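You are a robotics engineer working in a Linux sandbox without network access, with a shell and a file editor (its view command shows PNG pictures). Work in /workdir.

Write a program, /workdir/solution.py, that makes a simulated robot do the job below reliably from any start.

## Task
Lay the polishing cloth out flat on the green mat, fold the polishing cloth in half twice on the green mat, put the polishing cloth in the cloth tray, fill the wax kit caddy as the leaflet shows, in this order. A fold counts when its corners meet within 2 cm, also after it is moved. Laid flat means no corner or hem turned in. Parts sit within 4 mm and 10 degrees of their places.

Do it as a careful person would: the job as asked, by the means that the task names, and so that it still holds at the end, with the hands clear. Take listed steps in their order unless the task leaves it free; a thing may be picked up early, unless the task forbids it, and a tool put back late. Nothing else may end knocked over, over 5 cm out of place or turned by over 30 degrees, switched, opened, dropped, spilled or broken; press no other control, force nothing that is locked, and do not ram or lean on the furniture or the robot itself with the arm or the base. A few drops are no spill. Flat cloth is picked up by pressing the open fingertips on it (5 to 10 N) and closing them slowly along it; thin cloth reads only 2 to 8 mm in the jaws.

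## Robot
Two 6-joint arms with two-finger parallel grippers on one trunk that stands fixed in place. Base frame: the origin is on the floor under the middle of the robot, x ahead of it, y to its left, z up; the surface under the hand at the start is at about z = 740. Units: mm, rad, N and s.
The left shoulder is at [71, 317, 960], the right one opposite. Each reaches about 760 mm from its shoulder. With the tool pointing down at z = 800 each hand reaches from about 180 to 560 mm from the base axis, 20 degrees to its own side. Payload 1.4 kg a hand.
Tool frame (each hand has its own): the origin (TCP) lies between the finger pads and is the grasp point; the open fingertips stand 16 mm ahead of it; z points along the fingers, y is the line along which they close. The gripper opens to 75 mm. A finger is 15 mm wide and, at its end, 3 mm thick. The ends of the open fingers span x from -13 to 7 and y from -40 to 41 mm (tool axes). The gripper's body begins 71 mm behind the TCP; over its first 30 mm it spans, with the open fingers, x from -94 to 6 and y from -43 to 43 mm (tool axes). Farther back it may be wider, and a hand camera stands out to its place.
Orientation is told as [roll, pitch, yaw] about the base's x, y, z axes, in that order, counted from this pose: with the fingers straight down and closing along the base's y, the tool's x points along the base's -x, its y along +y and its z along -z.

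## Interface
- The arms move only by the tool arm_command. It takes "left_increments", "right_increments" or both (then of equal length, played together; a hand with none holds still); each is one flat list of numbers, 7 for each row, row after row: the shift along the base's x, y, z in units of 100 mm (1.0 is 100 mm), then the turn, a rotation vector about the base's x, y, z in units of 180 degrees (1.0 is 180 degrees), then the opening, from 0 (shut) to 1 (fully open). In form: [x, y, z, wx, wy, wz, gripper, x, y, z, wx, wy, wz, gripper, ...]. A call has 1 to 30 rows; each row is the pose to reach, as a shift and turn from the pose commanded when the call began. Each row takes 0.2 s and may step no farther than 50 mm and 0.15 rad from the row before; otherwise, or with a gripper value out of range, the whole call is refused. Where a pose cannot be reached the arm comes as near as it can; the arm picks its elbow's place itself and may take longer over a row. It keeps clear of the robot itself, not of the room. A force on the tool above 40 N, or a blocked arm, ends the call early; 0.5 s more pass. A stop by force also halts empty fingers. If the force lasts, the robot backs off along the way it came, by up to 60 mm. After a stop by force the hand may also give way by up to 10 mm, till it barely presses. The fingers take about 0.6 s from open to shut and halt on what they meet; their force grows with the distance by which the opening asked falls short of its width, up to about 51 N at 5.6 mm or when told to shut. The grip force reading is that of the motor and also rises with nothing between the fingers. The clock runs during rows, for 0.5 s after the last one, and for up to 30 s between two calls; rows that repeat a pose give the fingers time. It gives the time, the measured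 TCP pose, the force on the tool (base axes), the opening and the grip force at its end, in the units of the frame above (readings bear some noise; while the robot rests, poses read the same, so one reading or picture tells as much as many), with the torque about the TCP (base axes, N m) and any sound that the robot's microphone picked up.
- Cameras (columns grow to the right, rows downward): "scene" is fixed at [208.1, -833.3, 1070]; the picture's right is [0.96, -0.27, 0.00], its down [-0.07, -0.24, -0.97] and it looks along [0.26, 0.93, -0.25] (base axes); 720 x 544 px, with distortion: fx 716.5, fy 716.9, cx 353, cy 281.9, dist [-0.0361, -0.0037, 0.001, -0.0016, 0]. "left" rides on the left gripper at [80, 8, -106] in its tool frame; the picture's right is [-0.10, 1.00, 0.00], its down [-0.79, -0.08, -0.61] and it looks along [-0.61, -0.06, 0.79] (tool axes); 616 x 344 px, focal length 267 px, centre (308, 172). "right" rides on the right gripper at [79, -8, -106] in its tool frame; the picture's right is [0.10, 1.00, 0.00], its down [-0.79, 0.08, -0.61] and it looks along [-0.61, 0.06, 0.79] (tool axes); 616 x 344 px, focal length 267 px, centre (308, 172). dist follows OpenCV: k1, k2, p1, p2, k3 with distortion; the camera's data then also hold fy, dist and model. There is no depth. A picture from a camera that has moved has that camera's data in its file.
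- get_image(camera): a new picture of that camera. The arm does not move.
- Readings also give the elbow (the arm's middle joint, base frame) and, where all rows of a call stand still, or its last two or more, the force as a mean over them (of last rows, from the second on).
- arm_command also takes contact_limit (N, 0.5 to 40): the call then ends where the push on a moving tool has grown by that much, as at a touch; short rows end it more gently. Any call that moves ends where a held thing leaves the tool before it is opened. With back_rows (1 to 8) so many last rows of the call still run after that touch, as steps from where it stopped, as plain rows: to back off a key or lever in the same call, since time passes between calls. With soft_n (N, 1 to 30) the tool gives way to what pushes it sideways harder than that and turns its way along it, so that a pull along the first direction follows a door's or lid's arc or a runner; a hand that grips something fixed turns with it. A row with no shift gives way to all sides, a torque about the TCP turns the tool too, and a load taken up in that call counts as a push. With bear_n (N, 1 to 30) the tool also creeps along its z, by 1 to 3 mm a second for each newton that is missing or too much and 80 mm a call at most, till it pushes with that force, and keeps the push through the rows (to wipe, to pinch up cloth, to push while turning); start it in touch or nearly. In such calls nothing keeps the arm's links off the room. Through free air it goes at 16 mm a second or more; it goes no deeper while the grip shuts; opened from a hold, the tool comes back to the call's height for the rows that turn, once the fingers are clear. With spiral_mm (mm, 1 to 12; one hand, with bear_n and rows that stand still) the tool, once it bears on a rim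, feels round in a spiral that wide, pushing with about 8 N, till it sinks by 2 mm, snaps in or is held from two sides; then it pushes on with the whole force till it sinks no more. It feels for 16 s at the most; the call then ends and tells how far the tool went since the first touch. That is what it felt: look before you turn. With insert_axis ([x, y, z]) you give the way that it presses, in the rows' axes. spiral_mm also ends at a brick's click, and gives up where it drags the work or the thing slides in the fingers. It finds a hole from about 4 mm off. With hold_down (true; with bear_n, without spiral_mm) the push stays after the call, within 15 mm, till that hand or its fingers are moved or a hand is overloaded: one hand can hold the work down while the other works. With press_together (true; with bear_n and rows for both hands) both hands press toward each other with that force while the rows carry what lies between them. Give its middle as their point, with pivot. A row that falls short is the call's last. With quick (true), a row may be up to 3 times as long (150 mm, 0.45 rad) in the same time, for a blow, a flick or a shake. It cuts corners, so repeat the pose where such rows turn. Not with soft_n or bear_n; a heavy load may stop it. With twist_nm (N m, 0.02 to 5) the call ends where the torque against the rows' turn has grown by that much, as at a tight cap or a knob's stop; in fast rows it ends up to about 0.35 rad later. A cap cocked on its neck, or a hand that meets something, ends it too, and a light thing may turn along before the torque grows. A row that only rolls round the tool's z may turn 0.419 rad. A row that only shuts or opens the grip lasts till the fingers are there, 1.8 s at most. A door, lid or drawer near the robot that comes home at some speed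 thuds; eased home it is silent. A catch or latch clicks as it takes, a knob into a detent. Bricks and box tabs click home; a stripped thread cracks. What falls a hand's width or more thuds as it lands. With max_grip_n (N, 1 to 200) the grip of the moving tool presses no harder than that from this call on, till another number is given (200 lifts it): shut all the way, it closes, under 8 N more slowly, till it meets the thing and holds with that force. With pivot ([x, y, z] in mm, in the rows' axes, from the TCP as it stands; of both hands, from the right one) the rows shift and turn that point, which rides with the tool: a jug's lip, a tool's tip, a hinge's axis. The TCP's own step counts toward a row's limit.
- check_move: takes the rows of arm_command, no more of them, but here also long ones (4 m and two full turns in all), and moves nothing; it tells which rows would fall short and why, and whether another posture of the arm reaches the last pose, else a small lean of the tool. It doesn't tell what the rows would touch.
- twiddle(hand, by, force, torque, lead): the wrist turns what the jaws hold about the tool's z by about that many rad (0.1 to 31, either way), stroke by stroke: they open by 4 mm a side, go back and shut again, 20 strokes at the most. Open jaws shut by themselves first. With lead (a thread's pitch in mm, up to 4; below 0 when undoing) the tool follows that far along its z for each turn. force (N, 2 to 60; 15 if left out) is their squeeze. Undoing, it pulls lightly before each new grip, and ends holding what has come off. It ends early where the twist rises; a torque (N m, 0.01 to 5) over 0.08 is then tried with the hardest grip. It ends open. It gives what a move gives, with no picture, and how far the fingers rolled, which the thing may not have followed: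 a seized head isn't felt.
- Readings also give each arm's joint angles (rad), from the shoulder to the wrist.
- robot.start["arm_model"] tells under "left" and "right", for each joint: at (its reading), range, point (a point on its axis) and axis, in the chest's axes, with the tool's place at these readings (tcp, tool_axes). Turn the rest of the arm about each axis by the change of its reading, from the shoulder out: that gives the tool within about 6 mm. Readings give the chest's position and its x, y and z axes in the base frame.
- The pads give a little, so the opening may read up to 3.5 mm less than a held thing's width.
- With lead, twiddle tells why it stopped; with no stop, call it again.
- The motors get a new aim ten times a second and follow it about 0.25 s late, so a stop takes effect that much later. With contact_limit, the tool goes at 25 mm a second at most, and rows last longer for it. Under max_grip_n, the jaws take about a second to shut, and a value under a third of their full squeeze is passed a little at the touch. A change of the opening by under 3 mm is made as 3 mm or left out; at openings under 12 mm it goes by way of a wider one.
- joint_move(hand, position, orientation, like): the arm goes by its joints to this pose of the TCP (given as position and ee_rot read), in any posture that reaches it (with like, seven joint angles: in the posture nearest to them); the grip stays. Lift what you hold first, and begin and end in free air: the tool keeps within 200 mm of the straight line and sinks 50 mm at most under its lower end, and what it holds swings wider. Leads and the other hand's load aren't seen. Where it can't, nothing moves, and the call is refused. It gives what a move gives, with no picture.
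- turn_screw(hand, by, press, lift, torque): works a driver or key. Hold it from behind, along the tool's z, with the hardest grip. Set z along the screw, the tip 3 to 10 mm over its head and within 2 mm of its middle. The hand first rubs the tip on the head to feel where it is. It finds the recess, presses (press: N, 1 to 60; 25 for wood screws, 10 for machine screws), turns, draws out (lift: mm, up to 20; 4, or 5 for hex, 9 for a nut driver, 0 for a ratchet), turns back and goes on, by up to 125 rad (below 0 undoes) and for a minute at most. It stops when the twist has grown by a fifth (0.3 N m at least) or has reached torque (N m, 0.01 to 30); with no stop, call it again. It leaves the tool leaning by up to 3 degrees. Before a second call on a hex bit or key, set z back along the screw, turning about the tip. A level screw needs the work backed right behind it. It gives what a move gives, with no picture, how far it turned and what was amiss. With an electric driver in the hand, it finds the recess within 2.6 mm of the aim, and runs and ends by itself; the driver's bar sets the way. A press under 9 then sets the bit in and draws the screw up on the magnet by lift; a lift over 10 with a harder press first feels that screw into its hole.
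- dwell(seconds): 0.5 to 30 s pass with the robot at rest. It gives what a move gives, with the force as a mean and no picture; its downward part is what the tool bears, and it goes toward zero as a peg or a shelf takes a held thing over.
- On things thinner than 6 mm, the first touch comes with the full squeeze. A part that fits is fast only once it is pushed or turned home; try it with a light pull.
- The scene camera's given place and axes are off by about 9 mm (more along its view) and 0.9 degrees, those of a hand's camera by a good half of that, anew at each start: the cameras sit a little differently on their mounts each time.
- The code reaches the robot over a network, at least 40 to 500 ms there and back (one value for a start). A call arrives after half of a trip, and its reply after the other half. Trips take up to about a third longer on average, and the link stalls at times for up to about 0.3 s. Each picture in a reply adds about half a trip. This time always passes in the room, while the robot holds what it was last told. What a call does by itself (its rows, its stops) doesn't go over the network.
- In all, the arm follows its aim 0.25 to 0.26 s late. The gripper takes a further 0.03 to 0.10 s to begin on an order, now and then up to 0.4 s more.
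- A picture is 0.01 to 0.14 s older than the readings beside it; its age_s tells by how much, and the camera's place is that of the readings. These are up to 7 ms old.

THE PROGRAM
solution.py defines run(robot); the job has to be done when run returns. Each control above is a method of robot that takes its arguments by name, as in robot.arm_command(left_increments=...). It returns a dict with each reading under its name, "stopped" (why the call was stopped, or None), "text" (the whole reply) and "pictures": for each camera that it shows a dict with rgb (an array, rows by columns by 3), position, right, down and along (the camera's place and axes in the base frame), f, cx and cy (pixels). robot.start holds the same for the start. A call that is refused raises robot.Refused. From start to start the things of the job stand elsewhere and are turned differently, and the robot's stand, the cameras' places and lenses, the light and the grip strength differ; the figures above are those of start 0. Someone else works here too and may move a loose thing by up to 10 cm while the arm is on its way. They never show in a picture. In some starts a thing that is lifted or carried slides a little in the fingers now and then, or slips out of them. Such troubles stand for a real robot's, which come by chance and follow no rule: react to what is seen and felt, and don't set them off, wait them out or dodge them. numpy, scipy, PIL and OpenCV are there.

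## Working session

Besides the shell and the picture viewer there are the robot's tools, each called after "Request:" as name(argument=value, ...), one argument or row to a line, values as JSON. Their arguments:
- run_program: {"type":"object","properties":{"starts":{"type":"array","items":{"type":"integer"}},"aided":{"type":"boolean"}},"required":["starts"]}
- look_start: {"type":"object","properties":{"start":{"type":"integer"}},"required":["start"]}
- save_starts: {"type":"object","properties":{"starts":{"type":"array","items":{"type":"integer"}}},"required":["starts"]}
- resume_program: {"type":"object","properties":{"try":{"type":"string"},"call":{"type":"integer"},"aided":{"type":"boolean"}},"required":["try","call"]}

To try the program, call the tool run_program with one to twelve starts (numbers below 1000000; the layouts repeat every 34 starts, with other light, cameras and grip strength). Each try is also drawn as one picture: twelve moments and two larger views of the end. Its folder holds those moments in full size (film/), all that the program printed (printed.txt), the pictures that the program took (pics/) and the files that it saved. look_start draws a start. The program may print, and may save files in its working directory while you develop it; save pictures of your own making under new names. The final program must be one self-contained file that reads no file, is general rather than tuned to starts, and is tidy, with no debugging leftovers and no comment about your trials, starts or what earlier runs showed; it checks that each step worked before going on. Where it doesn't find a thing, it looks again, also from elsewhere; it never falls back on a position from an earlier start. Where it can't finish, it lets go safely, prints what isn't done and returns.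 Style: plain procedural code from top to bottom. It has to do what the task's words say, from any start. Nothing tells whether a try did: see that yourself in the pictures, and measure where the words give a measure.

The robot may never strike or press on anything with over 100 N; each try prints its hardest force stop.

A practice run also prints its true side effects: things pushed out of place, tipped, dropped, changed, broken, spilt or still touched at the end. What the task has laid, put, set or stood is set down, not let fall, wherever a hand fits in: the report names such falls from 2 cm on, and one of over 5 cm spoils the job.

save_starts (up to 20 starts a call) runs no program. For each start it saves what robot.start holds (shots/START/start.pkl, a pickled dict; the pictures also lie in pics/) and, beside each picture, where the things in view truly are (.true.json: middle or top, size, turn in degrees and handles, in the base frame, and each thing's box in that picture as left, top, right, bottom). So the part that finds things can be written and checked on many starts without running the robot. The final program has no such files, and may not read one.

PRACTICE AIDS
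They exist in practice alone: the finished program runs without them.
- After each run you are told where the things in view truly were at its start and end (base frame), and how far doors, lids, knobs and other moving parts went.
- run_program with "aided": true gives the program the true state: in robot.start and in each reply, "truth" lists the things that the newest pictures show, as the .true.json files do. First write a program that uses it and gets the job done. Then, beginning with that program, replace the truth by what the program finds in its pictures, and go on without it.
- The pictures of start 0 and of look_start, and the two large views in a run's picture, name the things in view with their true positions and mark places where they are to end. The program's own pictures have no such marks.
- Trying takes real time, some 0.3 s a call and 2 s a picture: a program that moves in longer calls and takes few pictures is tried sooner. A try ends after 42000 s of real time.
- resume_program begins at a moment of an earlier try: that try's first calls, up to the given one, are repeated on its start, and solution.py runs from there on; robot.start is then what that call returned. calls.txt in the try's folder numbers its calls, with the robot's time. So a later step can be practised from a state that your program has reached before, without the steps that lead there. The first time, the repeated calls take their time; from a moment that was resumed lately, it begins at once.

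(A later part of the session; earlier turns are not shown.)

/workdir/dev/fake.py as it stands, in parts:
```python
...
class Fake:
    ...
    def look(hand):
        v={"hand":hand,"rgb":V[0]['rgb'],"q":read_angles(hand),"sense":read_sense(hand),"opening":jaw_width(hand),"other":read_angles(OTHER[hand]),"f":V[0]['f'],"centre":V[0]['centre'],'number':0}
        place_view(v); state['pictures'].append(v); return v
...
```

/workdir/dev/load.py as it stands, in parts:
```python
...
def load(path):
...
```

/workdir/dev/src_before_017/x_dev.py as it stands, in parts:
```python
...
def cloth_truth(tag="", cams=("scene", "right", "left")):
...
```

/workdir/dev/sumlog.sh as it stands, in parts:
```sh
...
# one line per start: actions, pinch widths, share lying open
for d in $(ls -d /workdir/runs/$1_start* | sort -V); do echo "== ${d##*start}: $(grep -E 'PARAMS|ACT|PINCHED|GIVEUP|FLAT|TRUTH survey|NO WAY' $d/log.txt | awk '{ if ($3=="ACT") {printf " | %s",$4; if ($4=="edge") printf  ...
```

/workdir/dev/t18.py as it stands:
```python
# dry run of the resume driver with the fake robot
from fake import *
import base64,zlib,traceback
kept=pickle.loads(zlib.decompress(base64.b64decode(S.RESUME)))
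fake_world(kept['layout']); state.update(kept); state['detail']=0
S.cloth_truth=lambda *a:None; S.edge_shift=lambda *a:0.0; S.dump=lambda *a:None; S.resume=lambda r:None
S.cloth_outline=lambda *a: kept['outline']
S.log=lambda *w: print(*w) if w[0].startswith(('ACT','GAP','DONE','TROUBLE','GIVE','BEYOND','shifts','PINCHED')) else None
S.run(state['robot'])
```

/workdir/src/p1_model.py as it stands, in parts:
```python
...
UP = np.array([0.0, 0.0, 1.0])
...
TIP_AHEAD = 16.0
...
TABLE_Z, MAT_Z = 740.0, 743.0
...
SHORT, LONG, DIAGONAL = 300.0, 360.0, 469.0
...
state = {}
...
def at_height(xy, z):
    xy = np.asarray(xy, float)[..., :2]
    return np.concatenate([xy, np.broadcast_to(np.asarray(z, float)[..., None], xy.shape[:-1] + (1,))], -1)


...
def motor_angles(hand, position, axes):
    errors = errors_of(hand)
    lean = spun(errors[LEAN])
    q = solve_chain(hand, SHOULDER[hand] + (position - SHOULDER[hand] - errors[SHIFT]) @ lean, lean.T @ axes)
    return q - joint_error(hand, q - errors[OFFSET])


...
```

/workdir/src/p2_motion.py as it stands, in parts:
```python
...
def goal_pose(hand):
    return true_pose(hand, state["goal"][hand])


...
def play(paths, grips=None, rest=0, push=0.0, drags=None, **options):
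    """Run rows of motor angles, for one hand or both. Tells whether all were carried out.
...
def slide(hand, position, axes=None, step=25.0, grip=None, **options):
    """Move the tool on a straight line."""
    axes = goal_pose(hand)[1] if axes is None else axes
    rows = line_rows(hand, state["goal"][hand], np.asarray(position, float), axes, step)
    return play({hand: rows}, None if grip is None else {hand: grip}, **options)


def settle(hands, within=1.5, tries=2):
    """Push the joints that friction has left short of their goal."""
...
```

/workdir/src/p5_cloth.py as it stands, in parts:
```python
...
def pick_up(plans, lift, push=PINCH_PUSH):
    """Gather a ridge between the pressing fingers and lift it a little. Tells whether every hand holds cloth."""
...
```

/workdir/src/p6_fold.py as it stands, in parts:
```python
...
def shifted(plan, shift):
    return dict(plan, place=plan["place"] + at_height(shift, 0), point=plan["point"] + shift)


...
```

```bash
cd /workdir; cat src/p6_fold.py; cat dev/e20.py
```

```text
# ---------------------------------------------------------------- folding and stowing the cloth

def frame_of(outline, near=None):
    """The middle of a nearly oblong outline, and its axis that lies nearest to a way or to the mat's x."""
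    corners = fit_rectangle(outline)
    sides = unit(np.roll(corners, -1, 0) - corners)
    return corners.mean(0), sides[np.argmax(sides @ (mat_way(0) if near is None else near))]


def border(outline, point, way):
    """Where a ray from a point inside leaves the outline."""
    along, aside = (outline - point) @ way, np.abs((outline - point) @ across(way))
    return point + way * np.mean(along[np.argsort(aside + 1000 * (along < 0))[:10]])


def edge_shift(hand, point, inward):
    """How far inward from a point the hand's own camera sees the cloth begin."""
    view, steps = look(hand), np.arange(-30, 30, 0.5)
    view["tag"] = "edge"  #DEV
    points = at_height(point + steps[:, None] * inward + np.arange(-44, 45, 4)[:, None, None] * across(inward), MAT_Z + 1)
    colours, seen = sample(view["soft"], np.clip(project(view, points), -9, 9999)), sees(view, points)
    rows, first = np.arange(len(points)), np.argmax(seen & (colours[..., 0] > 1.3 * colours[..., 1]), 1)
    shifts = steps[first[(first > 5) & seen[rows, first - 5]]]
    log("EDGE", hand, shifts)  #DEV
    return np.median(shifts) if len(shifts) > 2 else 0.0


def press_at_edge(hand, plan, edge, inward, bite):
    """Press with the fingertips that far inside an edge, guided by the hand's camera. Gives the plan as corrected, or None."""
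    corner = plan["axes"].T @ (at_height(plan["point"], MAT_Z + 2.5) - plan["place"])
    plan = shifted(plan, edge + bite * inward - plan["point"])
    miss = 0.0
    if not state["push"][hand].any():
        if not hover(hand, plan):
            return None
        miss = -edge_shift(hand, edge, inward)
    for share in (1.0, 0.8, 0.7):
        plan = shifted(plan, -share * miss * inward)
        if not press({hand: plan}, PINCH_PUSH, 99):
            return None
        place, axes = tool_pose(hand)
        miss = ((place + axes @ corner)[:2] - edge) @ inward - edge_shift(hand, edge, inward) - bite
        log("BITE", hand, miss + bite, "aside", ((place + axes @ corner)[:2] - edge) @ across(inward))  #DEV
        if abs(miss) < 1 + bite / 4:
            break
    return plan


def shifted(plan, shift):
    return dict(plan, place=plan["place"] + at_height(shift, 0), point=plan["point"] + shift)


def crosswise_pair(hem, crease, drag):
    """Pinches at both ends of a folded strip's short middle line, after one hand has dragged it by the hem; or None.

    That hand pinches as upright as it can, and then leans outward to make room for the other.
    """
    inward, pairs = unit(crease - hem), []
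    closing = bearing(inward) + np.pi / 2
    for outer in HANDS:
        firsts = sorted(pinch_options(outer, hem + 4 * inward, closing, np.zeros(1), opening=WIDE_RIDGE), key=lambda plan: -abs(plan["axes"][:2, 2] @ inward - state["lean"]))
        firsts = {round(plan["yaw"], 3): plan for plan in firsts}
        dragged = [dict(plan, first=firsts[round(plan["yaw"], 3)], cost=plan["cost"] + abs(firsts[round(plan["yaw"], 3)]["tilt"]))
                   for plan in pinch_options(outer, hem + (13 - drag) * inward, closing, np.zeros(1), opening=20.0) if round(plan["yaw"], 3) in firsts]
        pair = dragged and best_pair({outer: dragged, OTHER[outer]: pinch_options(OTHER[outer], crease - (drag + 7) * inward, closing, leeway(7.5), opening=70.0, alone=True)}, 200)
        if pair:
            pairs.append(dict(pair, outer=outer))
    return min(pairs, key=lambda pair: pair["cost"], default=None)


def forward(way):
    """A way or its opposite, whichever leads away from the robot."""
    return way * np.sign(way[0])


def strip_place():
    """The middle of the once folded cloth, and the way across it, at which both hands can best work on it."""
    best = (np.inf, None, None)
    for degrees, sign, x in itertools.product((52, 128, 40, 140, 64, 116, 26, 154), (-1, 1), (0, 20, -20, 40)):
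        way = mat_way(sign * degrees * DEG)
        room = MAT_HALF + 3 - np.abs(way) * SHORT / 4 - np.abs(across(way)) * LONG / 2
        for y in np.linspace(-room[1], room[1], 1 + int(room[1] // 16)):
            middle, cost = from_local("mat", (x, y)), max(abs(x) - room[0], 0) / 30
            laying = {hand: pinch_options(hand, middle + (SHORT / 4 - 15) * way + side * (LONG / 2 - 16) * across(forward(way)), bearing(way), leeway(15))
                      for hand, side in zip(HANDS, (1, -1)) if cost + 1 < best[0]}
            if not (laying and all(laying.values())):
                continue
            shifts = [within_reach({hand: at_height(plans[0]["point"] - behind * way, MAT_Z + height) for hand, plans in laying.items()},
                                   {hand: plans[0]["axes"] for hand, plans in laying.items()}, way, most)
                      for behind, height, most in ((235, 170, 60), (120, 90, 20), (65, 46, 20))]
            if None in shifts:
                continue
            cost += 0.4 * sum(plans[0]["cost"] for plans in laying.values()) + np.abs(shifts).sum() / 60
            pair = cost + 0.8 < best[0] and crosswise_pair(middle - SHORT / 4 * way, middle + SHORT / 4 * way, state["drag"])
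            if pair and cost + pair["cost"] < best[0]:
                best = (cost + pair["cost"], middle, way)
    if best[1] is None:
        raise GiveUp("there is no place to fold the cloth")
    log("ACT strip", best[0])  #DEV
    return best[1:]


def topple(way):
    """Open the hands and stroke their ridges over, so that the crease lies flat."""
    hands = list(state["holding"])
    rows = {hand: motor_angles(hand, goal_pose(hand)[0] + at_height(np.outer([4, 8, 12, 22, 32], way), [0, 1, 2, 4, 7]), goal_pose(hand)[1]) for hand in hands}
    if min(min(slack(q).min(), clearance(hand, q, 30.0, ("arm",)).min()) for hand, q in rows.items()) > 0:
        play(rows, {hand: np.array([8.0, 16, 24]) for hand in hands})


def fold_lengthwise(outline, place, way):
    """Pinch both ends of the long middle line, so that the halves hang side by side, and lay them down at a place."""
    middle, ahead = frame_of(outline)
    turning, options, ends = wrapped(bearing(forward(way)) - bearing(ahead)), {}, {}
    for hand, sign in zip(HANDS, (1, -1)):
        inside = middle + sign * (LONG / 2 - 28) * across(ahead)
        point = (border(outline, inside, ahead) + border(outline, inside, -ahead)) / 2
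        point = border(outline, point, sign * across(ahead)) - sign * 16 * across(ahead)
        ends[hand] = place + (SHORT / 4 - 20) * way + sign * (LONG / 2 - 14) * across(forward(way))
        options[hand] = pinch_options(hand, point, bearing(ahead), leeway(15), [(ends[hand], turning)], 46.0)
    pair = best_pair(options)
    if pair is None:
        return False
    axes = {hand: tool_turn(plan["yaw"] + turning) for hand, plan in pair["plans"].items()}
    log("ACT fold", pair["cost"], to_local("mat", place), bearing(way) / DEG)  #DEV
    held = pinch(pair["plans"], within=2.2) and lift_and_lay(laying_stops(ends, axes, way, SHORT / 2 - 22, 115, ((67, 30), (9, 26), (0, 5))), axes)
    if held:
        topple(way)
    let_go(opening=24.0)
    return held


def second_lay(plans, inward, span, holder):
    """Where and which way the hands can best lay down the twice folded cloth: their last places and axes, and the way."""
    best = (np.inf,)
    for degrees, x, y in itertools.product(np.arange(-165, 181, 15), (0, -35, 35, -70, 70), (0, -35, 35, -70, 70, 105)):
        way = mat_way(degrees * DEG)
        end = from_local("mat", (x, y)) + 85 * way
        line = across(way) * np.sign(across(way) @ inward)
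        turning = wrapped(bearing(line) - bearing(inward))
        corners = end + np.array([[20, 75], [20, -75], [-160, 75], [-160, -75], [-230, 60], [-230, -60]]) @ [way, line]
        cost = 0.3 * abs(turning) + 0.5 * wrapped((degrees + 90) * DEG) ** 2 + length((x, y)) / 300
        if np.any(np.abs(to_local("mat", corners)) > MAT_HALF - np.array([3, 3, 3, 3, -10, -10])[:, None]) or cost > best[0]:
            continue
        ends = {holder: end + span / 2 * line, OTHER[holder]: end - span / 2 * line}
        axes, q = {hand: tool_turn(plan["yaw"] + turning, plan["tilt"]) for hand, plan in plans.items()}, {}
        for hand in HANDS:
            points = at_height(ends[hand] - np.outer([-5, 120, 245], way), MAT_Z + TIP_AHEAD + np.array([5, 89, 175]))
            options, costs = tilted_postures(hand, points, leaning(hand, points, axes[hand]))
            q[hand], cost = options[np.arange(3), np.argmin(costs, 1)], cost + costs.min(1) @ (1, 0.3, 0.3)
        cost += np.nan_to_num(np.maximum(22 - arms_gap("left", q["left"], q["right"]), 0)) @ (1, 0.5, 0.5) / 50
        if cost < best[0]:
            best = (cost, ends, axes, way)
    if len(best) == 1:
        raise GiveUp("there is no place to lay down the folded cloth")
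    log("ACT lay2", best[0], to_local("mat", sum(best[1].values()) / 2), bearing(best[3]) / DEG)  #DEV
    return best[1:]


def strip_frame(outline, way):
    """The middles of a folded strip's hems and of its crease, and the way from those to this."""
    middle, inward = frame_of(outline, way)
    middle = (border(outline, middle - 40 * inward, across(inward)) + border(outline, middle - 40 * inward, -across(inward))) / 2
    return border(outline, middle, -inward), border(outline, middle, inward), inward


def smooth_corners(outline, way):
    """Stroke outward over both ends of the strip's hems, which presses kinks out of the corners."""
    hem, _, inward = strip_frame(outline, way)
    outward = {hand: sign * across(forward(inward)) for hand, sign in zip(HANDS, (1, -1))}
    ends = {hand: border(outline, hem + 25 * inward, out) for hand, out in outward.items()}
    return brush({hand: border(outline, ends[hand] - 26 * out, -inward) + 8 * inward for hand, out in outward.items()}, {hand: 34 * out for hand, out in outward.items()})


def fold_crosswise(outline, way):
    """Pinch both ends of the strip's short middle line, hang it, and lay it down sideways.

    A pinch takes one layer only, so the upper hem is pushed back first; it then rides on the lower one's ridge.
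    """
    hem, crease, inward = strip_frame(outline, way)
    pair = crosswise_pair(hem, crease, state["drag"])
    if pair is None:
        return False
    plans, outer, holder = pair["plans"], pair["outer"], OTHER[pair["outer"]]
    log("ACT fold2", outer, pair["cost"], [(hand[0], int(plan["change"] / DEG), int(plan["yaw"] / DEG), int(plan["tilt"] / DEG), "camera in %.1f lean in %.1f" % (plan["axes"][:2, 0] @ inward, -plan["axes"][:2, 2] @ inward)) for hand, plan in [*pair["plans"].items(), ("first", plans[outer]["first"])]])  #DEV
    park(holder)
    plan = press_at_edge(outer, plans[outer]["first"], hem, inward, 15.0)
    if not plan:
        return False
    hem = plan["point"] - 15 * inward
    slide_pressing({outer: state["back"] * inward}, BRUSH_PUSH)
    ease_off()
    plan = press_at_edge(outer, plan, hem, inward, state["bite"])
    if not (plan and pick_up({outer: plan}, 4.0)):
        return False
    cloth_truth("hem")  #DEV
    lifted = at_height(plan["point"] - state["drag"] * inward, MAT_Z + TIP_AHEAD + state["rise"])
    carry({outer: [lifted]}, 4, {outer: plans[outer]["axes"]})
    cloth_truth("dragged")  #DEV
    look(outer)["tag"] = "dragged"  #DEV
    plan = shifted(plans[holder], lifted[:2] + (SHORT / 2 - 18) * inward - plans[holder]["point"])
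    if not hover(holder, plan):
        return False
    state["holding"][holder] = plan
    slide(holder, plan["place"] + state["crease height"] * UP, step=12)
    settle([holder])
    look(holder)["tag"] = "around"  #DEV
    if not pick_up({holder: plan}, 4.0, 0.0):
        return False
    cloth_truth("rim")  #DEV
    span = length((goal_pose("left")[0] - goal_pose("right")[0])[:2]) + state["stretch"]
    log("ACT span", span)  #DEV
    ends, axes, way = second_lay(plans, inward, span, holder)
    state["fold way"], state["hem side"] = way, ends[outer] - ends[holder]
    held = lift_and_lay(laying_stops(ends, axes, way, LONG / 2 - 25, 90, state["finish"]), axes)
    state["ridge"] = (tool_pose("left")[0] + tool_pose("right")[0])[:2] / 2
    if held and state["topple"]:
        topple(way)
    let_go(opening=state["release"])
    return held


def smooth_top(outline, way, toward):
    """Stroke the packet's top layer toward its free corner."""
    middle, ahead = frame_of(outline, way)
    out = unit(-ahead + across(ahead) * np.sign(across(ahead) @ toward))
    corner = outline[np.argmax(outline @ out)]
    for hand in sorted(HANDS, key=lambda hand: length(corner - SHOULDER[hand][:2])):
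        plans = pinch_options(hand, corner - 50 * out, 0.0, leeway(90)[::2], opening=0.0)
        if plans and press({hand: plans[0]}, 4.0):
            slide_pressing({hand: state["smooth"] * out}, 4.0)
            ease_off()
            return True
    return False


def towed(start, way, centre):
    """Points for a hand that tows the folded cloth from a start to lie round a centre, and the bearing of the cloth at each."""
    end = centre + 75 * unit(centre - start)
    for _ in range(4):
        share = np.linspace(0, 1, 41)[1:, None]
        points = (1 - share) ** 2 * start + 2 * share * (1 - share) * (start + 45 * way) + share ** 2 * end
        tail, ways = start - 120 * way, []
        for point in points:
            ways.append(unit(point - tail))
            tail = point - 120 * ways[-1]
        end = centre + 82 * ways[-1]
    return points, bearing(np.array(ways))


def stow(outline):
    """Take the folded cloth by its last crease and tow it over the rim into the tray, so that its layers stay together."""
    centre, hand = state["fixtures"]["tray"][0][:2], "right"
    middle, ahead = frame_of(outline, state["fold way"])
    edge = border(outline, middle, ahead)
    points, bearings = towed(edge - 10 * ahead, ahead, centre)
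    turning = wrapped(bearings[-1] - bearing(ahead))
    park(OTHER[hand])
    log("ACT ridge", (edge - state["ridge"]) @ ahead)  #DEV
    plans = pinch_options(hand, edge - 10 * ahead, bearing(ahead), leeway(7.5), [(points[-1], turning)], 44.0)
    if not (plans and hover(hand, plans[0])):
        return False
    plan = state["holding"][hand] = plans[0]
    slide(hand, plan["place"] + state["stow height"] * UP, step=12)
    settle([hand])
    look(hand)["tag"] = "around"  #DEV
    if not pick_up({hand: plan}, 10.0, 0.0):
        return False
    cloth_truth("taken")  #DEV
    run = np.r_[0, np.cumsum(length(np.diff(points, axis=0)))]
    rises = np.minimum(np.minimum(20 + 1.3 * run, state["stow lift"]), 12 + 1.1 * (run[-1] - run))
    points = at_height(points, MAT_Z + TIP_AHEAD + rises)
    axes = {hand: turn(2, turning) @ plan["axes"]}
    carry({hand: points[:22]}, 14, {hand: turn(2, wrapped(bearings[21] - bearing(ahead))) @ plan["axes"]}, ("tray",))
    cloth_truth("lifted")  #DEV
    look(hand)["tag"] = "lifted"  #DEV
    held = carry({hand: points[22:]}, 14, axes, ("tray",)) and holds()
    cloth_truth("held")  #DEV
    look(hand)["tag"] = "held"  #DEV
    let_go(opening=26.0, ignore=("tray",))
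    return held
def attempt(name, step, *arguments):
    try:
        done = step(*arguments)
    except GiveUp as e:
        log("TROUBLE", e)
        done = False
    let_go()
    log("DONE", name, done)
    return done


def params(k):
    state.update({"topple": 0, "back": 15, "bite": 7.5, "lean": -0.42, "drag": 20.0, "rise": 24.0, "crease height": 12.0, "stretch": 2.0, "release": 22.0, "stow height": 9.0, "stow lift": 80, "smooth": 20.0,
                  "finish": ((75, 32), (48, 9), (0, 7))})


STARTS = []


def spread():
    t = state.get("truths") and state["truths"][-1][2]
    c = np.array(t["own_corners"]) if t else np.zeros((4, 3))
    log("TRUTH spread", length(c[:, None] - c).max())
    return length(c[:, None] - c).max()


def run(robot):
    resume(robot)
    try:
        params(0)
        way = mat_way(-140 * DEG)
        attempt("fold2", fold_crosswise, state["outline"], way)
        outline, tips = survey_cloth()
        if spread() < 25:
            attempt("stow", stow, outline)
            cloth_truth("end")
            spread()
    except Exception as e:
        import traceback
        log("GIVEUP", traceback.format_exc())
    finally:
        dump()
```

```bash
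cd /workdir; sed -n 1,262p src/p5_cloth.py
```

```text
# ---------------------------------------------------------------- pinching and laying the cloth

def pinch_options(hand, points, closing, changes, later=(), opening=RIDGE_OPENING, alone=False):
    """Ways to gather a ridge round a point, with the jaws closing along a bearing or changed from it; the best first.

    later lists where the hand is to go with the cloth and by how much it is to turn it till then.
    """
    index, flip, tilt = combinations(np.arange(len(changes)), [0, np.pi], np.arange(-40, 43, 4) * DEG)
    change, point = changes[index], np.broadcast_to(points, (len(changes), 2))[index]
    yaw = closing + change + flip - np.pi / 2
    axes = tool_turn(yaw, tilt)
    places = at_height(point, MAT_Z + 2.5) - apply(axes, np.c_[5.5 * np.clip(tilt * 20, -1, 1), 0 * tilt, 0 * tilt + TIP_AHEAD])
    q = np.array([motor_angles(hand, places + rise * UP, axes) for rise in (0, 45)])
    cost = 0.7 * np.abs(tilt) + np.abs(change) * (opening > 0) + 0.15 * np.abs(q[0, :, 5])
    for xy, turning in later:
        cost += 1.5 / len(later) * np.maximum(np.abs(wrapped(yaw + turning - bearing(xy - SHOULDER[hand][:2]))) - 1.75, 0)
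    usable = np.nonzero((slack(q).min(0) > 0.01) & (slack(q[0] + yielding(hand, q[0], -PINCH_PUSH * UP)) > -0.02))[0]
    gap = np.zeros(0)
    if len(usable):
        gap = clearance(hand, q[:, usable], opening + 8, ("arm",)).min(0)
        if OTHER[hand] in state["holding"] and not alone:
            gap = np.minimum(gap, arms_gap(hand, q[:, usable], state["goal"][OTHER[hand]]).min(0))
    cost[usable] += np.maximum(25 - gap, 0) / 25
    return [{"cost": cost[k], "point": point[k], "place": places[k], "axes": axes[k], "opening": opening, "yaw": yaw[k], "tilt": tilt[k],
             "change": change[k],  #DEV
             "q": q[0, k], "fingers": point[k] + np.outer([-opening / 2, opening / 2], heading(closing + change[k]))}
            for k in sorted(usable[gap > 6], key=lambda k: cost[k])]


def leeway(degrees):
    return np.arange(-degrees, degrees + 1, 7.5) * DEG


def best_pair(options, count=40):
    """The best pinches for both hands that leave a gap between the arms, and their cost; or None."""
    left, right = (options[hand][:count] for hand in HANDS)
    if not left or not right:
        return None
    gap = arms_gap("left", np.array([plan["q"] for plan in left])[:, None], np.array([plan["q"] for plan in right]))
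    cost = np.add.outer([plan["cost"] for plan in left], [plan["cost"] for plan in right]) + np.maximum(25 - gap, 0) / 25
    i, j = np.unravel_index(np.argmin(np.where(gap > 3, cost, np.inf)), cost.shape)
    return {"cost": cost[i, j], "plans": {"left": left[i], "right": right[j]}} if gap[i, j] > 3 else None


def hover(hand, plan):
    return travel(hand, motor_angles(hand, plan["place"] + 40 * UP, plan["axes"]), plan["opening"])


def rows_over(hand, place, axes):
    """Rows to just above a place; fingertips that press first rise straight up, so as not to drag the cloth."""
    start, first = state["goal"][hand], np.zeros((0, 6))
    if state["push"][hand].any():
        position, held = goal_pose(hand)
        first = motor_angles(hand, position + np.outer([0, 7, 13], UP), held)
        start = first[-1]
    return np.vstack([first, line_rows(hand, start, place + 12 * UP, axes, 16)])


def press(plans, push, within=9.0):
    """Set the fingertips down on the cloth, and once more if they come to stand too far from their places."""
    for hand in sorted(plans, key=lambda name: name != near_hand()):
        plan = state["holding"][hand] = plans[hand]
        if length(goal_pose(hand)[0] - plan["place"]) > 45 and not hover(hand, plan):
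            return False
    aims = {hand: plan["place"] for hand, plan in plans.items()}
    for _ in range(2):
        for _ in range(2):
            play({hand: rows_over(hand, aim, plans[hand]["axes"]) for hand, aim in aims.items()})
            astray = [hand for hand in aims if length(tool_pose(hand)[0] - goal_pose(hand)[0]) > 8]
            if not astray:
                break
            log("ASTRAY", astray)  #DEV
            for hand in astray:
                command_afresh(hand)
        settle(aims, 1.5, 2)
        play({hand: motor_angles(hand, *straight(goal_pose(hand), (aim, plans[hand]["axes"]), 2)) for hand, aim in aims.items()},
             rest=2, push=push * np.array([0, 0.2, 0.6, 1]))
        misses = {hand: at_height(tool_pose(hand)[0] - plans[hand]["place"], 0) for hand in aims}
        aims = {hand: aims[hand] - 0.6 * miss for hand, miss in misses.items() if length(miss) > within}
        if not aims:
            break
    for hand in plans:  #DEV
        look(hand)["tag"] = "pinch"  #DEV
    return True


def gather(plans, push):
    """Close the pressing fingers slowly along the cloth, with a plan's shift if it has one. Gives the hands' last poses."""
    poses = {hand: (goal_pose(hand)[0] + plan.get("shift", 0), plan["axes"]) for hand, plan in plans.items()}
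    for _ in range(3):
        counts = {hand: max(int(jaw_width(hand) / 3.9), 1) for hand in plans}
        if play({hand: motor_angles(hand, *straight(goal_pose(hand), poses[hand], count)) for hand, count in counts.items()},
                {hand: np.linspace(jaw_width(hand), 0, count + 1)[1:] for hand, count in counts.items()},
                rest=3, push=push * (1 + 0.05 * (-1) ** np.arange(max(counts.values()) + 3))):
            break
    return poses


def pinch(plans, lift=25.0, within=9.0, push=PINCH_PUSH):
    return press(plans, push, within) and pick_up(plans, lift, push)


def pick_up(plans, lift, push=PINCH_PUSH):
    """Gather a ridge between the pressing fingers and lift it a little. Tells whether every hand holds cloth."""
    play({hand: motor_angles(hand, place + np.outer([0, 0.4, 1], lift * UP), axes) for hand, (place, axes) in gather(plans, push).items()})
    for hand in list(plans) * state.get("detail", 0):  #DEV
        look(hand)["tag"] = "lifted"  #DEV
    log("PINCHED", [(hand, jaw_width(hand), int(plan["change"] / DEG), int(plan["yaw"] / DEG), int(plan["tilt"] / DEG)) for hand, plan in plans.items()])  #DEV
    return holds()


def slide_pressing(shifts, push, opening=None):
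    """Slide the pressing fingertips along the mat, making up for what friction holds them back; they may open meanwhile."""
    poses = {hand: goal_pose(hand) for hand in shifts}
    aims = {hand: poses[hand][0] + at_height(shift, 0) for hand, shift in shifts.items()}
    ends, count = dict(aims), 7 if opening else int(max(length(shift) for shift in shifts.values()) / 9) + 2
    grips = opening and {hand: np.linspace(0, opening, count + 1)[1:] for hand in shifts}
    for _ in range(2):
        rows = {hand: motor_angles(hand, *straight(goal_pose(hand), (aim, poses[hand][1]), count)) for hand, aim in aims.items()}
        if min(slack(q).min() for q in rows.values()) < 0 or not play(rows, grips, 0, push, {hand: 0.4 * unit(shift) for hand, shift in shifts.items()}):
            break
        short = {hand: (end - tool_pose(hand)[0])[:2] for hand, end in ends.items()}
        aims, count = {hand: aim + at_height(np.clip(short[hand], -10, 10), 0) for hand, aim in aims.items()}, 2
        if opening or max(map(length, short.values())) < 4:
            break
    for hand in shifts:  #DEV
        look(hand)["tag"] = "slid"  #DEV


def ease_off():
    play({hand: read_angles(hand) for hand in state["holding"]}, rest=1, push=0.3 * BRUSH_PUSH)


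def holds():
    return all(jaw_width(hand) > 0.6 for hand in state["holding"])


def let_go(hands=HANDS, opening=40.0, ignore=()):
    """Open those of the hands that hold the cloth and draw them up."""
    hands = [hand for hand in hands if hand in state["holding"]]
    if not hands:
        return
    if any(state["grip"][hand] < opening for hand in hands):
        play({}, {hand: opening * np.array([0.3, 0.6, 1]) for hand in hands})
    for hand in hands * state.get("detail", 0):  #DEV
        look(hand)["tag"] = "opened"  #DEV
    carry({hand: [goal_pose(hand)[0] + 75 * UP] for hand in hands}, 20, ignore=ignore)
    for hand in hands:
        del state["holding"][hand]


def mat_way(angle):
    return heading(errors_of("mat")[2] + angle)


def laying_stops(ends, axes, way, hang, drag, finish=((45, 30), (9, 26), (0, 5))):
    """The hands' points for laying a hanging cloth down along a way, shifted along it where reach demands.

    The lower hem touches down while gliding, so that it trails and does not roll under.
    """
    stops, shifts = [], []
    for behind, height in ((hang + drag, hang + 35), (hang + drag, hang + 10), (hang + drag / 2, hang - 13),
                           (hang / 2 + drag / 2, hang / 2 + 10), *finish):
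        points = {hand: at_height(end - behind * way, MAT_Z + TIP_AHEAD + height) for hand, end in ends.items()}
        beyond = np.maximum(to_local("mat", np.array(list(points.values()))).max(0) - MAT_HALF - 5, 0)
        points = {hand: point - turn(2, errors_of("mat")[2]) @ at_height(beyond, 0) for hand, point in points.items()}
        shifts.append(within_reach(points, axes, way) or 0.0)
        stops.append({hand: point + shifts[-1] * at_height(way, 0) for hand, point in points.items()})
    log("shifts", shifts)  #DEV
    return stops


def lift_and_lay(stops, axes):
    """Lift the pinched cloth till it hangs free and lay it down through the stops. Tells whether it is still held."""
    top = stops[0]
    rise = {hand: at_height(0.6 * goal_pose(hand)[0] + 0.4 * top[hand], 0.3 * goal_pose(hand)[0][2] + 0.7 * top[hand][2]) for hand in top}
    carry({hand: [rise[hand], top[hand]] for hand in top}, 30, axes)
    state.get("detail", 0) and cloth_truth("hanging")  #DEV
    laid = carry({hand: [stop[hand] for stop in stops[1:]] for hand in top}, 22, axes)
    cloth_truth("held")  #DEV
    for hand in list(top) * state.get("detail", 0):  #DEV
        look(hand)["tag"] = "held"  #DEV
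    return laid and holds()


def brush(points, shifts):
    """Press the shut fingers of both hands on points of the cloth and slide them. Tells whether that was in reach."""
    options = {}
    for hand in HANDS:
        plans = pinch_options(hand, points[hand], 0.0, leeway(90)[::2], opening=0.0)
        if not plans:
            return False
        beyond = at_height(shifts[hand] + 5 * unit(shifts[hand]), 0)
        ends = motor_angles(hand, np.array([plan["place"] for plan in plans]) + beyond, np.array([plan["axes"] for plan in plans]))
        gaps = clearance(hand, ends, 8.0, ("arm",))
        options[hand] = sorted((dict(plan, cost=plan["cost"] + 2 * abs(plan["tilt"]) + max(25 - gap, 0) / 25) for plan, end, gap in zip(plans, ends, gaps)
                                if slack(end) > 0.01 and gap > 10 and abs(plan["tilt"]) < 30 * DEG), key=lambda plan: plan["cost"])
    pair = best_pair(options)
    if pair is None:
        return False
    log("ACT brush", [to_local("mat", point) for point in points.values()], shifts, [(int(plan["yaw"] / DEG), int(plan["tilt"] / DEG)) for plan in pair["plans"].values()])  #DEV
    if press(pair["plans"], BRUSH_PUSH, 5.0):
        slide_pressing(shifts, BRUSH_PUSH)
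        ease_off()
    let_go(opening=0.0)
    return True


# ---------------------------------------------------------------- spreading the cloth

def flaw(tip):
    """How unlike a true corner of the cloth a tip looks."""
    return max(0, tip["angle"] - 95 * DEG) / (12 * DEG) + max(0, 85 * DEG - tip["angle"]) / (30 * DEG) + min(tip["crooked"], 5) / 4


def later_turns(course, toward):
    return [(xy, facing - toward[name]) for name, (xy, facing) in course.items()]


def tail_options(hand, tip, course, deeper):
    """Ridges that lead into a gathered tip of the cloth.

    course tells, for each coming lay, where the hand is to go and to which bearing the cloth is to stretch from it.
    """
    toward = {"tail": bearing(-tip["out"])}
    return [dict(plan, toward=toward) for plan in pinch_options(hand, tip["xy"] - (TIP_INSET + deeper) * tip["out"],
                                                                toward["tail"] + np.pi / 2, leeway(90), later_turns(course, toward))]


def corner_options(hand, tip, guide, course, deeper):
    """Ridges along the long hem, which leaves the corner more nearly along guide, with both fingertips just inside."""
    hem, edge = tip["sides"][np.argsort(-tip["sides"] @ guide)]
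    inward = unit([edge - (edge @ hem) * hem, hem - (edge @ hem) * edge])
    closing, changes = bearing(inward[0]), leeway(90)
    toward = {"hem": bearing(hem), "diagonal": bearing(2 * hem + edge)}
    depths = (FLAP + deeper, EDGE + deeper) + RIDGE_OPENING / 2 * np.abs(heading(closing + changes) @ inward.T)
    plans = pinch_options(hand, tip["xy"] + depths @ np.linalg.inv(inward).T, closing, changes, later_turns(course, toward))
    return [dict(plan, toward=toward, lost=np.max((plan["fingers"] - tip["xy"]) @ np.array([hem, edge]).T, 0)) for plan in plans]


def take_tip(hand, tips, options):
    """Pinch the first of the tips that is in reach; after a miss look again and go further inside. Tells whether that worked."""
    for deeper in (0.0, 5.0, 10.0):
        for tip in tips:
            plans = options(tip, deeper)
            if plans:
                break
        else:
            return False
        log("ACT take", hand, to_local("mat", tip["xy"]))  #DEV
        if pinch({hand: plans[0]}):
            return True
        let_go([hand])
        if not holds():
            return False
        tips = sorted(survey(hand, tip["xy"], 90, 300)[1], key=lambda other: 15 * flaw(other) + length(other["xy"] - tip["xy"]))
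    return False


def course_of(name, middle, way, span):
    """For each hand its end of a span that lies across a way, and the bearing from there to the other hand."""
    line = across(way) * np.sign(way @ mat_way(0))
```

```bash
cd /workdir; for r in 023 024; do echo == $r; grep -E "TRUTH|BITE|PINCHED|ACT|DONE" runs/${r}_start5/log.txt | cut -c1-230; done; grep -n "regrip\|re-grip\|again" dev/old/*/p6_fold.py 2>/dev/null | head; ls dev/old
```

```text
== 023
 425.5     6 ACT fold2 left 0.8899628488822777 [('l', 0, 39, -24, 'camera in 0.9 lean in -0.4'), ('r', 0, 39, 36, 'camera in 0.8 lean in 0.6')]
 433.6    29 BITE left 12.032794685623301 aside -1.3787206441316648
 442.8    80 BITE left -0.9918436683143934 aside 1.8382040357345417
 447.4   102 BITE left 3.7420837435211505 aside 1.8771319801576376
 453.0   156 PINCHED [('left', 3.3, 0, 39, -24)]
 453.0   160 TRUTH hem [[166, -93, 7], [-36, 145, 3], [-36, 152, 1], [166, -92, 1]] open 0.49 top 24.0 sides [312.   7. 317.   6.] diag [318. 311.]
 461.9   240 PINCHED [('left', 3.3, 0, 39, -24)]
 463.5   256 TRUTH dragged [[164, -88, 13], [-28, 143, 3], [-32, 152, 1], [165, -88, 1]] open 0.46 top 54.0 sides [301.  10. 310.  12.] diag [310. 301.]
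 477.4   365 PINCHED [('right', 3.3, 0, 39, 36)]
 477.4   368 TRUTH rim [[157, -88, 8], [-30, 134, 3], [-33, 145, 1], [160, -90, 1]] open 0.43 top 53.0 sides [290.  12. 304.   8.] diag [301. 294.]
 477.4   368 ACT span 119.99899788505738
 477.4   371 ACT lay2 0.8729818799296838 [ 60.1 -60.1] -45.55833457768835
 487.6   460 TRUTH hanging [[-70, 102, 43], [-115, 139, 40], [-89, 155, 26], [-92, 147, 30]] open 0.09 top 225.0 sides [58. 34.  9. 52.] diag [59. 26.]
 495.2   544 TRUTH held [[13, 64, 15], [8, 82, 15], [-2, 95, 7], [-9, 80, 9]] open 0.23 top 52.0 sides [19. 18. 17. 28.] diag [35. 18.]
 499.9   579 DONE fold2 True
 507.6   595 TRUTH survey [[13, 64, 15], [8, 82, 15], [-2, 95, 7], [-9, 80, 9]] open 0.26 top 26.0 sides [19. 18. 17. 28.] diag [35. 18.]
== 024
 425.4     6 ACT brush [array([-45.4, 135.2]), array([ 152.6, -100.9])] {'left': array([-21.4,  26.4]), 'right': array([ 21.4, -26.4])} [(-14, 0), (30, 24)]
 444.8    80 DONE iron True
 444.8    82 TRUTH ironed [[171, -120, 5], [-49, 154, 2], [-57, 160, 1], [169, -111, 1]] open 0.52 top 8.0 sides [351.  10. 353.  10.] diag [361. 343.]
 455.5   107 TRUTH survey [[171, -120, 5], [-49, 154, 2], [-57, 160, 1], [169, -111, 1]] open 0.52 top 8.0 sides [351.  10. 353.  10.] diag [361. 343.]
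 455.5   107 ACT fold2 left 0.9453078578810772 [('l', 0, 38, -24, 'camera in 0.9 lean in -0.4'), ('r', 0, 38, 32, 'camera in 0.8 lean in 0.5'), ('f', 0, 38, 4, 'camera in 1.0 lean in 0.1')]
 465.6   132 BITE left 13.69676596132343 aside -2.6085167598994876
 473.9   176 BITE left 6.120196039833727 aside -1.2855277555785036
 479.4   212 PINCHED [('left', 2.4, 0, 38, 4)]
 479.4   215 TRUTH hem [[171, -93, 6], [-38, 149, 3], [-40, 155, 1], [164, -83, 1]] open 0.49 top 27.0 sides [320.   7. 313.  13.] diag [326. 308.]
 481.4   227 TRUTH dragged [[172, -98, 6], [-23, 145, 3], [-26, 150, 1], [166, -84, 1]] open 0.45 top 61.0 sides [312.   6. 303.  16.] diag [317. 297.]
 497.0   330 PINCHED [('right', 3.9, 0, 38, 32)]
 497.0   333 TRUTH rim [[166, -99, 5], [-23, 142, 3], [-25, 147, 1], [163, -87, 1]] open 0.42 top 56.0 sides [306.   6. 300.  13.] diag [311. 295.]
 497.0   333 ACT span 122.30350183348288
 497.0   339 ACT lay2 1.0634790364156217 [ 60.1 -60.1] -45.5665490171521
 509.4   462 TRUTH hanging [[-48, 125, 47], [-94, 134, 44], [-79, 155, 39], [-62, 139, 45]] open 0.09 top 223.0 sides [47. 26. 24. 20.] diag [44. 32.]
 520.0   562 TRUTH held [[36, 74, 1], [-22, 67, 4], [-1, 92, 1], [12, 79, 2]] open 0.24 top 59.0 sides [58. 33. 18. 25.] diag [41. 36.]
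 533.8   661 DONE fold2 True
 541.6   685 TRUTH survey [[35, 75, 1], [-23, 67, 4], [-2, 92, 1], [12, 80, 2]] open 0.26 top 42.0 sides [59. 33. 18. 24.] diag [41. 37.]
 544.4   691 ACT ridge 36.65454773507336
 557.2   798 PINCHED [('right', 3.0, 0, 42, 12)]
 557.2   802 TRUTH taken [[35, 75, 1], [-17, 58, 4], [6, 85, 3], [13, 80, 3]] open 0.25 top 32.0 sides [55. 35.  9. 23.] diag [31. 37.]
 560.5   840 TRUTH lifted [[115, -75, 1], [63, -63, 4], [99, -54, 5], [100, -61, 3]] open 0.23 top 85.0 sides [53. 37.  7. 21.] diag [27. 37.]
 565.5   897 TRUTH held [[94, -313, 2], [51, -286, 5], [88, -291, 7], [87, -298, 5]] open 0.26 top 29.0 sides [51. 37.  7. 17.] diag [23. 38.]
 573.9   980 DONE stow True
 573.9   985 TRUTH end [[94, -313, 2], [51, -286, 5], [88, -291, 7], [87, -297, 5]] open 0.27 top 27.0 sides [51. 37.  6. 18.] diag [23. 38.]
before_021
before_022
p5_v2.py
p6_v2.py
run_022
v3
v4
```

```bash
cd /workdir; for s in 0 5 9 13; do echo == $s; grep -E "TRUTH|BITE|PINCHED|ACT|DONE" runs/022_start$s/log.txt | awk '/ACT fold2/{f=1} f' | head -12 | cut -c1-200; done; sed -n '/^def fold_crosswise/,/^def towed/p' dev/old/run_022/p6_fold.py; python3 -c "
import json,glob
d=json.load(open(glob.glob('shots/5/pics/*scene.true.json')[0]))
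for t in (d if isinstance(d,list) else d.get('things',d)):
    if 'cloth' in str(t.get('name','')): print(t)
"
```

```text
== 0
 335.3  2176 ACT fold2 right 1.3018399952312585 [('l', 0, 39, -16, 'camera in 1.0 lean in -0.3'), ('r', 0, 39, 40, 'camera in 0.8 lean in 0.6')]
 349.2  2219 BITE right 7.409028750798209 aside 2.140256445099504
 358.7  2308 PINCHED [('right', 1.8, 0, 39, 0)]
 358.7  2311 TRUTH crease [[-84, 155, 1], [143, -119, 2], [132, -112, 10], [-79, 143, 10]] open 0.48 top 24.0 sides [356.  15. 331.  16.] diag [344. 343.]
 358.7  2311 ACT stage 4 0 5.0
 360.7  2332 TRUTH dragged [[-84, 155, 1], [143, -119, 2], [127, -100, 8], [-68, 134, 10]] open 0.49 top 47.0 sides [356.  26. 305.  28.] diag [331. 330.]
 368.0  2396 BITE left 1.6209544969897545 aside 1.6213558106697465
 373.8  2439 BITE left 2.355347863451674 aside -1.4765782868659008
 379.5  2486 BITE left 3.8165544697229628 aside 1.9993301168864146
 386.3  2542 PINCHED [('left', 2.0, 0, 39, -16)]
 386.3  2547 TRUTH rim [[-66, 150, 1], [140, -98, 2], [124, -81, 8], [-51, 128, 10]] open 0.47 top 48.0 sides [322.  24. 273.  28.] diag [299. 296.]
 386.3  2547 ACT span 138.63134252570774 5.0
== 5
 422.4  2588 ACT fold2 right 0.898859482603678 [('l', 0, 39, -32, 'camera in 0.8 lean in -0.5'), ('r', 0, 39, 24, 'camera in 0.9 lean in 0.4')]
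 431.6  2616 BITE left 14.514688178673147 aside -1.1744130074702386
 436.8  2662 TRUTH pushed [[168, -116, 9], [-56, 153, 3], [-57, 160, 1], [167, -110, 1]] open 0.52 top 10.0 sides [350.   7. 351.  10.] diag [356. 345.]
 448.3  2692 BITE right 8.713203758323637 aside 1.7695195567514217
 457.4  2771 PINCHED [('right', 1.8, 0, 39, 0)]
 457.4  2773 TRUTH crease [[153, -111, 8], [-58, 139, 3], [-61, 154, 1], [160, -118, 1]] open 0.48 top 30.0 sides [327.  15. 350.  12.] diag [341. 337.]
 457.4  2773 ACT stage 4 0 7.0
 459.3  2785 TRUTH dragged [[150, -104, 8], [-53, 134, 3], [-61, 154, 1], [160, -118, 1]] open 0.48 top 43.0 sides [313.  22. 350.  19.] diag [333. 330.]
 466.9  2833 BITE left 4.2802192912282795 aside 2.813210737505525
 476.3  2896 PINCHED [('left', 2.1, 0, 39, -32)]
 476.3  2900 TRUTH rim [[147, -89, 7], [-40, 129, 3], [-47, 149, 1], [157, -99, 1]] open 0.46 top 47.0 sides [287.  21. 321.  15.] diag [307. 301.]
 476.3  2900 ACT span 136.7076483463151 7.0
== 9
 448.8  2585 ACT fold2 right 0.9758992379251359 [('l', 0, 51, -28, 'camera in 0.9 lean in -0.5'), ('r', 0, 51, 32, 'camera in 0.8 lean in 0.5')]
 458.7  2617 BITE right 5.266528530871673 aside -1.6274766810131975
 465.0  2673 PINCHED [('right', 2.2, 0, 51, 0)]
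 465.0  2677 TRUTH crease [[-101, 158, 1], [168, -66, 1], [152, -61, 5], [-89, 144, 13]] open 0.47 top 33.0 sides [350.  17. 316.  22.] diag [335. 332.]
 465.0  2677 ACT stage 4 0 5.0
 467.6  2695 TRUTH dragged [[-101, 158, 1], [168, -66, 1], [151, -59, 4], [-78, 137, 13]] open 0.47 top 44.0 sides [350.  19. 302.  33.] diag [333. 319.]
 479.0  2786 BITE left 3.611222374087024 aside -1.005702030400189
 485.5  2836 PINCHED [('left', 2.0, 0, 51, -28)]
 485.5  2845 TRUTH rim [[-84, 156, 1], [163, -51, 1], [148, -49, 5], [-66, 134, 13]] open 0.45 top 47.0 sides [322.  16. 282.  31.] diag [310. 295.]
 485.5  2845 ACT span 139.44529070501062 5.0
 485.5  2848 ACT lay2 0.7157003401934926 [ 25.1 -95.1] -45.14306989179197
 492.3  2889 TRUTH hanging [[-116, 118, 23], [-105, 59, 32], [-113, 57, 53], [-173, 94, 38]] open 0.11 top 223.0 sides [61. 23. 72. 64.] diag [68. 77.]
== 13
 427.6  2607 ACT fold2 right 0.8836503116790477 [('l', 0, 53, -32, 'camera in 0.8 lean in -0.5'), ('r', 0, 53, 24, 'camera in 0.9 lean in 0.4')]
 443.5  2652 BITE right 7.480349926555724 aside 3.1608067529339423
 453.4  2726 PINCHED [('right', 1.9, 0, 53, 8)]
 453.4  2729 TRUTH crease [[164, -48, 4], [-97, 148, 13], [-106, 162, 1], [177, -52, 1]] open 0.48 top 24.0 sides [327.  21. 355.  14.] diag [342. 339.]
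 453.4  2729 ACT stage 25 45 7.0
 456.0  2747 TRUTH dragged [[132, -40, 3], [-93, 113, 13], [-100, 127, 1], [152, -47, 1]] open 0.46 top 59.0 sides [272.  20. 306.  21.] diag [286. 293.]
 463.9  2802 BITE left 5.417702810531376 aside 2.0108946388982263
 473.2  2871 PINCHED [('left', 1.2, 0, 53, -32)]
 473.2  2877 TRUTH rim [[113, -2, 1], [-84, 110, 13], [-98, 125, 1], [140, -35, 1]] open 0.43 top 50.0 sides [227.  24. 287.  43.] diag [246. 267.]
 473.2  2877 ACT span 138.6008109139707 7.0
 473.2  2879 ACT lay2 0.5910072446393946 [ 73.6 -42.5] -30.2223974263671
 479.2  2915 TRUTH hanging [[-72, 113, 56], [-131, 153, 57], [-108, 143, 33], [-79, 125, 44]] open 0.1 top 218.0 sides [71. 35. 36. 18.] diag [52. 60.]
def fold_crosswise(outline, way):
    """Pinch both ends of the strip's short middle line, hang it, and lay it down sideways.

    Dragged by its crease the strip buckles along that line, so that both layers stand up at the hems.
    """
    middle, inward = frame_of(outline, way)
    middle = (border(outline, middle - 40 * inward, across(inward)) + border(outline, middle - 40 * inward, -across(inward))) / 2
    hem, crease = border(outline, middle, -inward), border(outline, middle, inward)
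    pair = crosswise_pair(hem, crease, state["stages"][0][1]) or crosswise_pair(hem, crease, 0.0)
    if pair is None:
        return False
    holder, outer = pair["holder"], OTHER[pair["holder"]]
    log("ACT fold2", holder, pair["cost"], [(hand[0], int(plan["change"] / DEG), int(plan["yaw"] / DEG), int(plan["tilt"] / DEG), "camera in %.1f lean in %.1f" % (plan["axes"][:2, 0] @ inward, -plan["axes"][:2, 2] @ inward)) for hand, plan in pair["plans"].items()])  #DEV
    if state["back"]:
        park(holder)
        if press_at_edge(outer, pair["plans"][outer], hem, inward, 13.0):
            slide_pressing({outer: state["back"] * inward}, BRUSH_PUSH)
            ease_off()
        let_go()
        cloth_truth("pushed")  #DEV
    park(outer)
    plan = press_at_edge(holder, pair["plans"][holder]["first"], crease, -inward, 7.0)
    if not (plan and pick_up({holder: plan}, 4.0)):
        return False
    cloth_truth("crease")  #DEV
    for rise, drag, bite in state["stages"]:
        let_go([outer], WIDE_RIDGE)
        for drag in np.arange(drag, -1, -10):
            pair = crosswise_pair(hem, crease, drag, [holder])
            if pair:
                break
        else:
            return False
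        log("ACT stage", rise, drag, bite)  #DEV
        plans = pair["plans"]
        carry({holder: [plans[holder]["place"] + rise * UP]}, 9, {holder: plans[holder]["axes"]})
        cloth_truth("dragged")  #DEV
        edge = plans[holder]["point"] - np.sqrt((SHORT / 2 - 6) ** 2 - rise ** 2) * inward
        plan = press_at_edge(outer, plans[outer], edge, inward, bite)
        if plan and pick_up({outer: plan}, 22.0):
            log("LEFT BEHIND", edge_shift(outer, plan["point"] - bite * inward, inward))  #DEV
            break
    else:
        return False
    cloth_truth("rim")  #DEV
    span = length((goal_pose("left")[0] - goal_pose("right")[0])[:2])
    log("ACT span", span, bite)  #DEV
    ends, axes, way = second_lay(plans, inward, span, holder)
    state["fold way"] = way
    held = lift_and_lay(laying_stops(ends, axes, way, LONG / 2 - 25, 90, ((55, 32), (9, 28), (0, 9))), axes)
    if held and state["topple"]:
        topple(way)
    let_go(opening=26.0)
    return held


def towed(start, way, centre):
{'name': 'polishing cloth', 'centre': [392.0, 108.0, 764.0], 'corners': [[292.0, 107.0, 749.0], [351.0, 0.0, 761.0], [485.0, 132.0, 750.0], [398.0, 207.0, 760.0]], 'top_z': 806.0, 'own_corners': [[403.0, 176.0, 746.0], [485.0, 132.0, 750.0], [333.0, 54.0, 744.0], [378.0, 186.0, 746.0]], 'lies_open': 0.26, 'box': [312, 283, 376, 335]}
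{'name': 'cloth tray', 'centre': [390.0, -255.0, 754.0], 'size': [226.0, 256.0, 28.0], 'yaw': -90.0, 'tilt': 0, 'foot_top_z': [740.0, 768.0], 'box': [350, 338, 514, 432]}
```

```bash
cd /workdir; python3 - <<'E'
import re
p='src/p6_fold.py'
s=open(p).read()
s=s.replace('''    cloth_truth("hem")  #DEV
    lifted = at_height(plan["point"] - state["drag"] * inward, MAT_Z + TIP_AHEAD + state["rise"])
''','''    cloth_truth("hem")  #DEV
    look(outer)["tag"] = "first"  #DEV
    plan = shifted(plan, state["deeper"] * inward)
    if not take_ridge(outer, plan, state["regrip height"]):
        return False
    cloth_truth("again")  #DEV
    lifted = at_height(plan["point"] - (state["drag"] + state["deeper"] - 7) * inward, MAT_Z + TIP_AHEAD + state["rise"])
''')
s=s.replace('''def fold_crosswise(outline, way):''','''def take_ridge(hand, plan, height):
    """Let go of a ridge, which stays standing, and close the jaws round it at another place."""
    position, axes = goal_pose(hand)
    play({hand: motor_angles(hand, position + np.outer([0, 0, 2, 12], UP), axes)}, {hand: np.array([10.0, 26, 44, plan["opening"]])})
    slide(hand, plan["place"] + 18 * UP, step=10)
    slide(hand, plan["place"] + height * UP, step=8)
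    settle([hand])
    look(hand)["tag"] = "around"  #DEV
    return pick_up({hand: plan}, 4.0, 0.0)


def fold_crosswise(outline, way):''')
s=s.replace('''lifted[:2] + (SHORT / 2 - 18) * inward''','''lifted[:2] + (SHORT / 2 - 18 - state["deeper"]) * inward''')
open(p,'w').write(s)
p='dev/e20.py'
s=open(p).read()
s=re.sub(r'state.update\(\{"topple".*?\}\)\n', '''state.update({"topple": 0, "back": 13, "bite": 6.0, "lean": -0.05, "drag": 20.0, "rise": 32.0, "crease height": 8.0, "stretch": 2.0, "release": 22.0, "stow height": 9.0, "stow lift": 80, "smooth": 20.0,
                  "deeper": 15.0, "regrip height": 3.0, "finish": ((75, 32), (48, 9), (0, 7))})\n''', s, flags=re.S)
open(p,'w').write(s)
E
grep -n "WIDE_RIDGE\|RIDGE_OPENING =" src/p1_model.py; sed -n '/^def crosswise_pair/,/^def forward/p' src/p6_fold.py | head -5; grep -n "lean" dev/old/run_022/p6_fold.py | head -3; sed -n '/^def settle/,/^def route/p' src/p2_motion.py; cd dev; ./mk.sh src/x_resume.py dev/e20.py; W=2 python3 t18.py 2>&1 | tail -20 | cut -c1-200
```

```text
52:PINCH_PUSH, BRUSH_PUSH, RIDGE_OPENING, WIDE_RIDGE = 8.0, 6.0, 48.0, 56.0
def crosswise_pair(hem, crease, drag):
    """Pinches at both ends of a folded strip's short middle line, after one hand has dragged it by the hem; or None.

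    That hand pinches as upright as it can, and then leans outward to make room for the other.
    """
53:    lean = spun(rise / RIDGE_OPENING * at_height(-across(inward), 0))
55:    plans = [dict(plan, axes=lean @ plan["axes"], place=plan["place"] + TIP_AHEAD * (plan["axes"] - lean @ plan["axes"])[:, 2] + (rise / 2 - 2) * UP)
154:            options, costs = tilted_postures(hand, points, leaning(hand, points, axes[hand]))
def settle(hands, within=1.5, tries=2):
    """Push the joints that friction has left short of their goal."""
    for _ in range(tries):
        increments = {}
        for hand in hands:
            if length(tool_pose(hand)[0] - goal_pose(hand)[0]) > within:
                q, aim = read_angles(hand), state["aim"][hand]
                missing = state["goal"][hand] + GEAR_PLAY * read_sense(hand) - q
                way = np.sign(missing)
                pushed = q + missing + way * np.maximum(FRICTION_LAG * 0.8, way * (aim - q))
                pushed = np.where(np.abs(missing) > 0.1 * DEG, pushed, aim)
                pushed = state["goal"][hand] + np.clip(pushed - state["goal"][hand], -2 * DEG, 2 * DEG)
                increments[hand + "_increments"] = to_increments(hand, pushed[None], [state["grip"][hand]])
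        if not increments:
            return
        state["reading"] = state["robot"].arm_command(**increments)
        log("  settle", [tool_pose(hand)[0] - goal_pose(hand)[0] for hand in hands])  #DEV


def raised(hand, q, rise, retreat):
    """The posture that holds the tool higher and nearer, tilted outward as far as the wrist needs; or None."""
    position, axes = true_pose(hand, q)
    outward = np.array([np.cos(q[0]), np.sin(q[0]), 0.0])
    tilt, back = combinations(np.arange(0, 70, 6) * DEG, np.array([0.0, 25, 50, -25]))
    options = motor_angles(hand, position + rise * UP - (back[:, None] + retreat) * outward, spun(tilt[:, None] * np.cross(outward, UP)) @ axes)
    cost = np.where(slack(options) > 0.01, tilt + np.abs(back) / 60, np.inf)
    return options[np.argmin(cost)] if np.isfinite(cost.min()) else None


def route(hand, end, opening, ignore=(), step=42.0, load=None):
ACT fold2 left 0.9571855613924656 [('l', 0, 39, -28, 'camera in 0.9 lean in -0.5'), ('r', 0, 39, 32, 'camera in 0.8 lean in 0.5'), ('f', 0, 39, 4, 'camera in 1.0 lean in 0.1')]
PINCHED [('left', 2.0, 0, 39, 4)]
PINCHED [('left', 2.0, 0, 39, 4)]
PINCHED [('right', 2.0, 0, 39, 32)]
ACT span 122.88313585140205
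ACT lay2 0.721112976358274 [ 60.1 -60.1] -45.55833457768835
shifts [0.0, 0.0, 0.0, 0.0, 0.0, 0.0, 0.0]
GAP 16
GAP 17
GAP 26
DONE fold2 True
```

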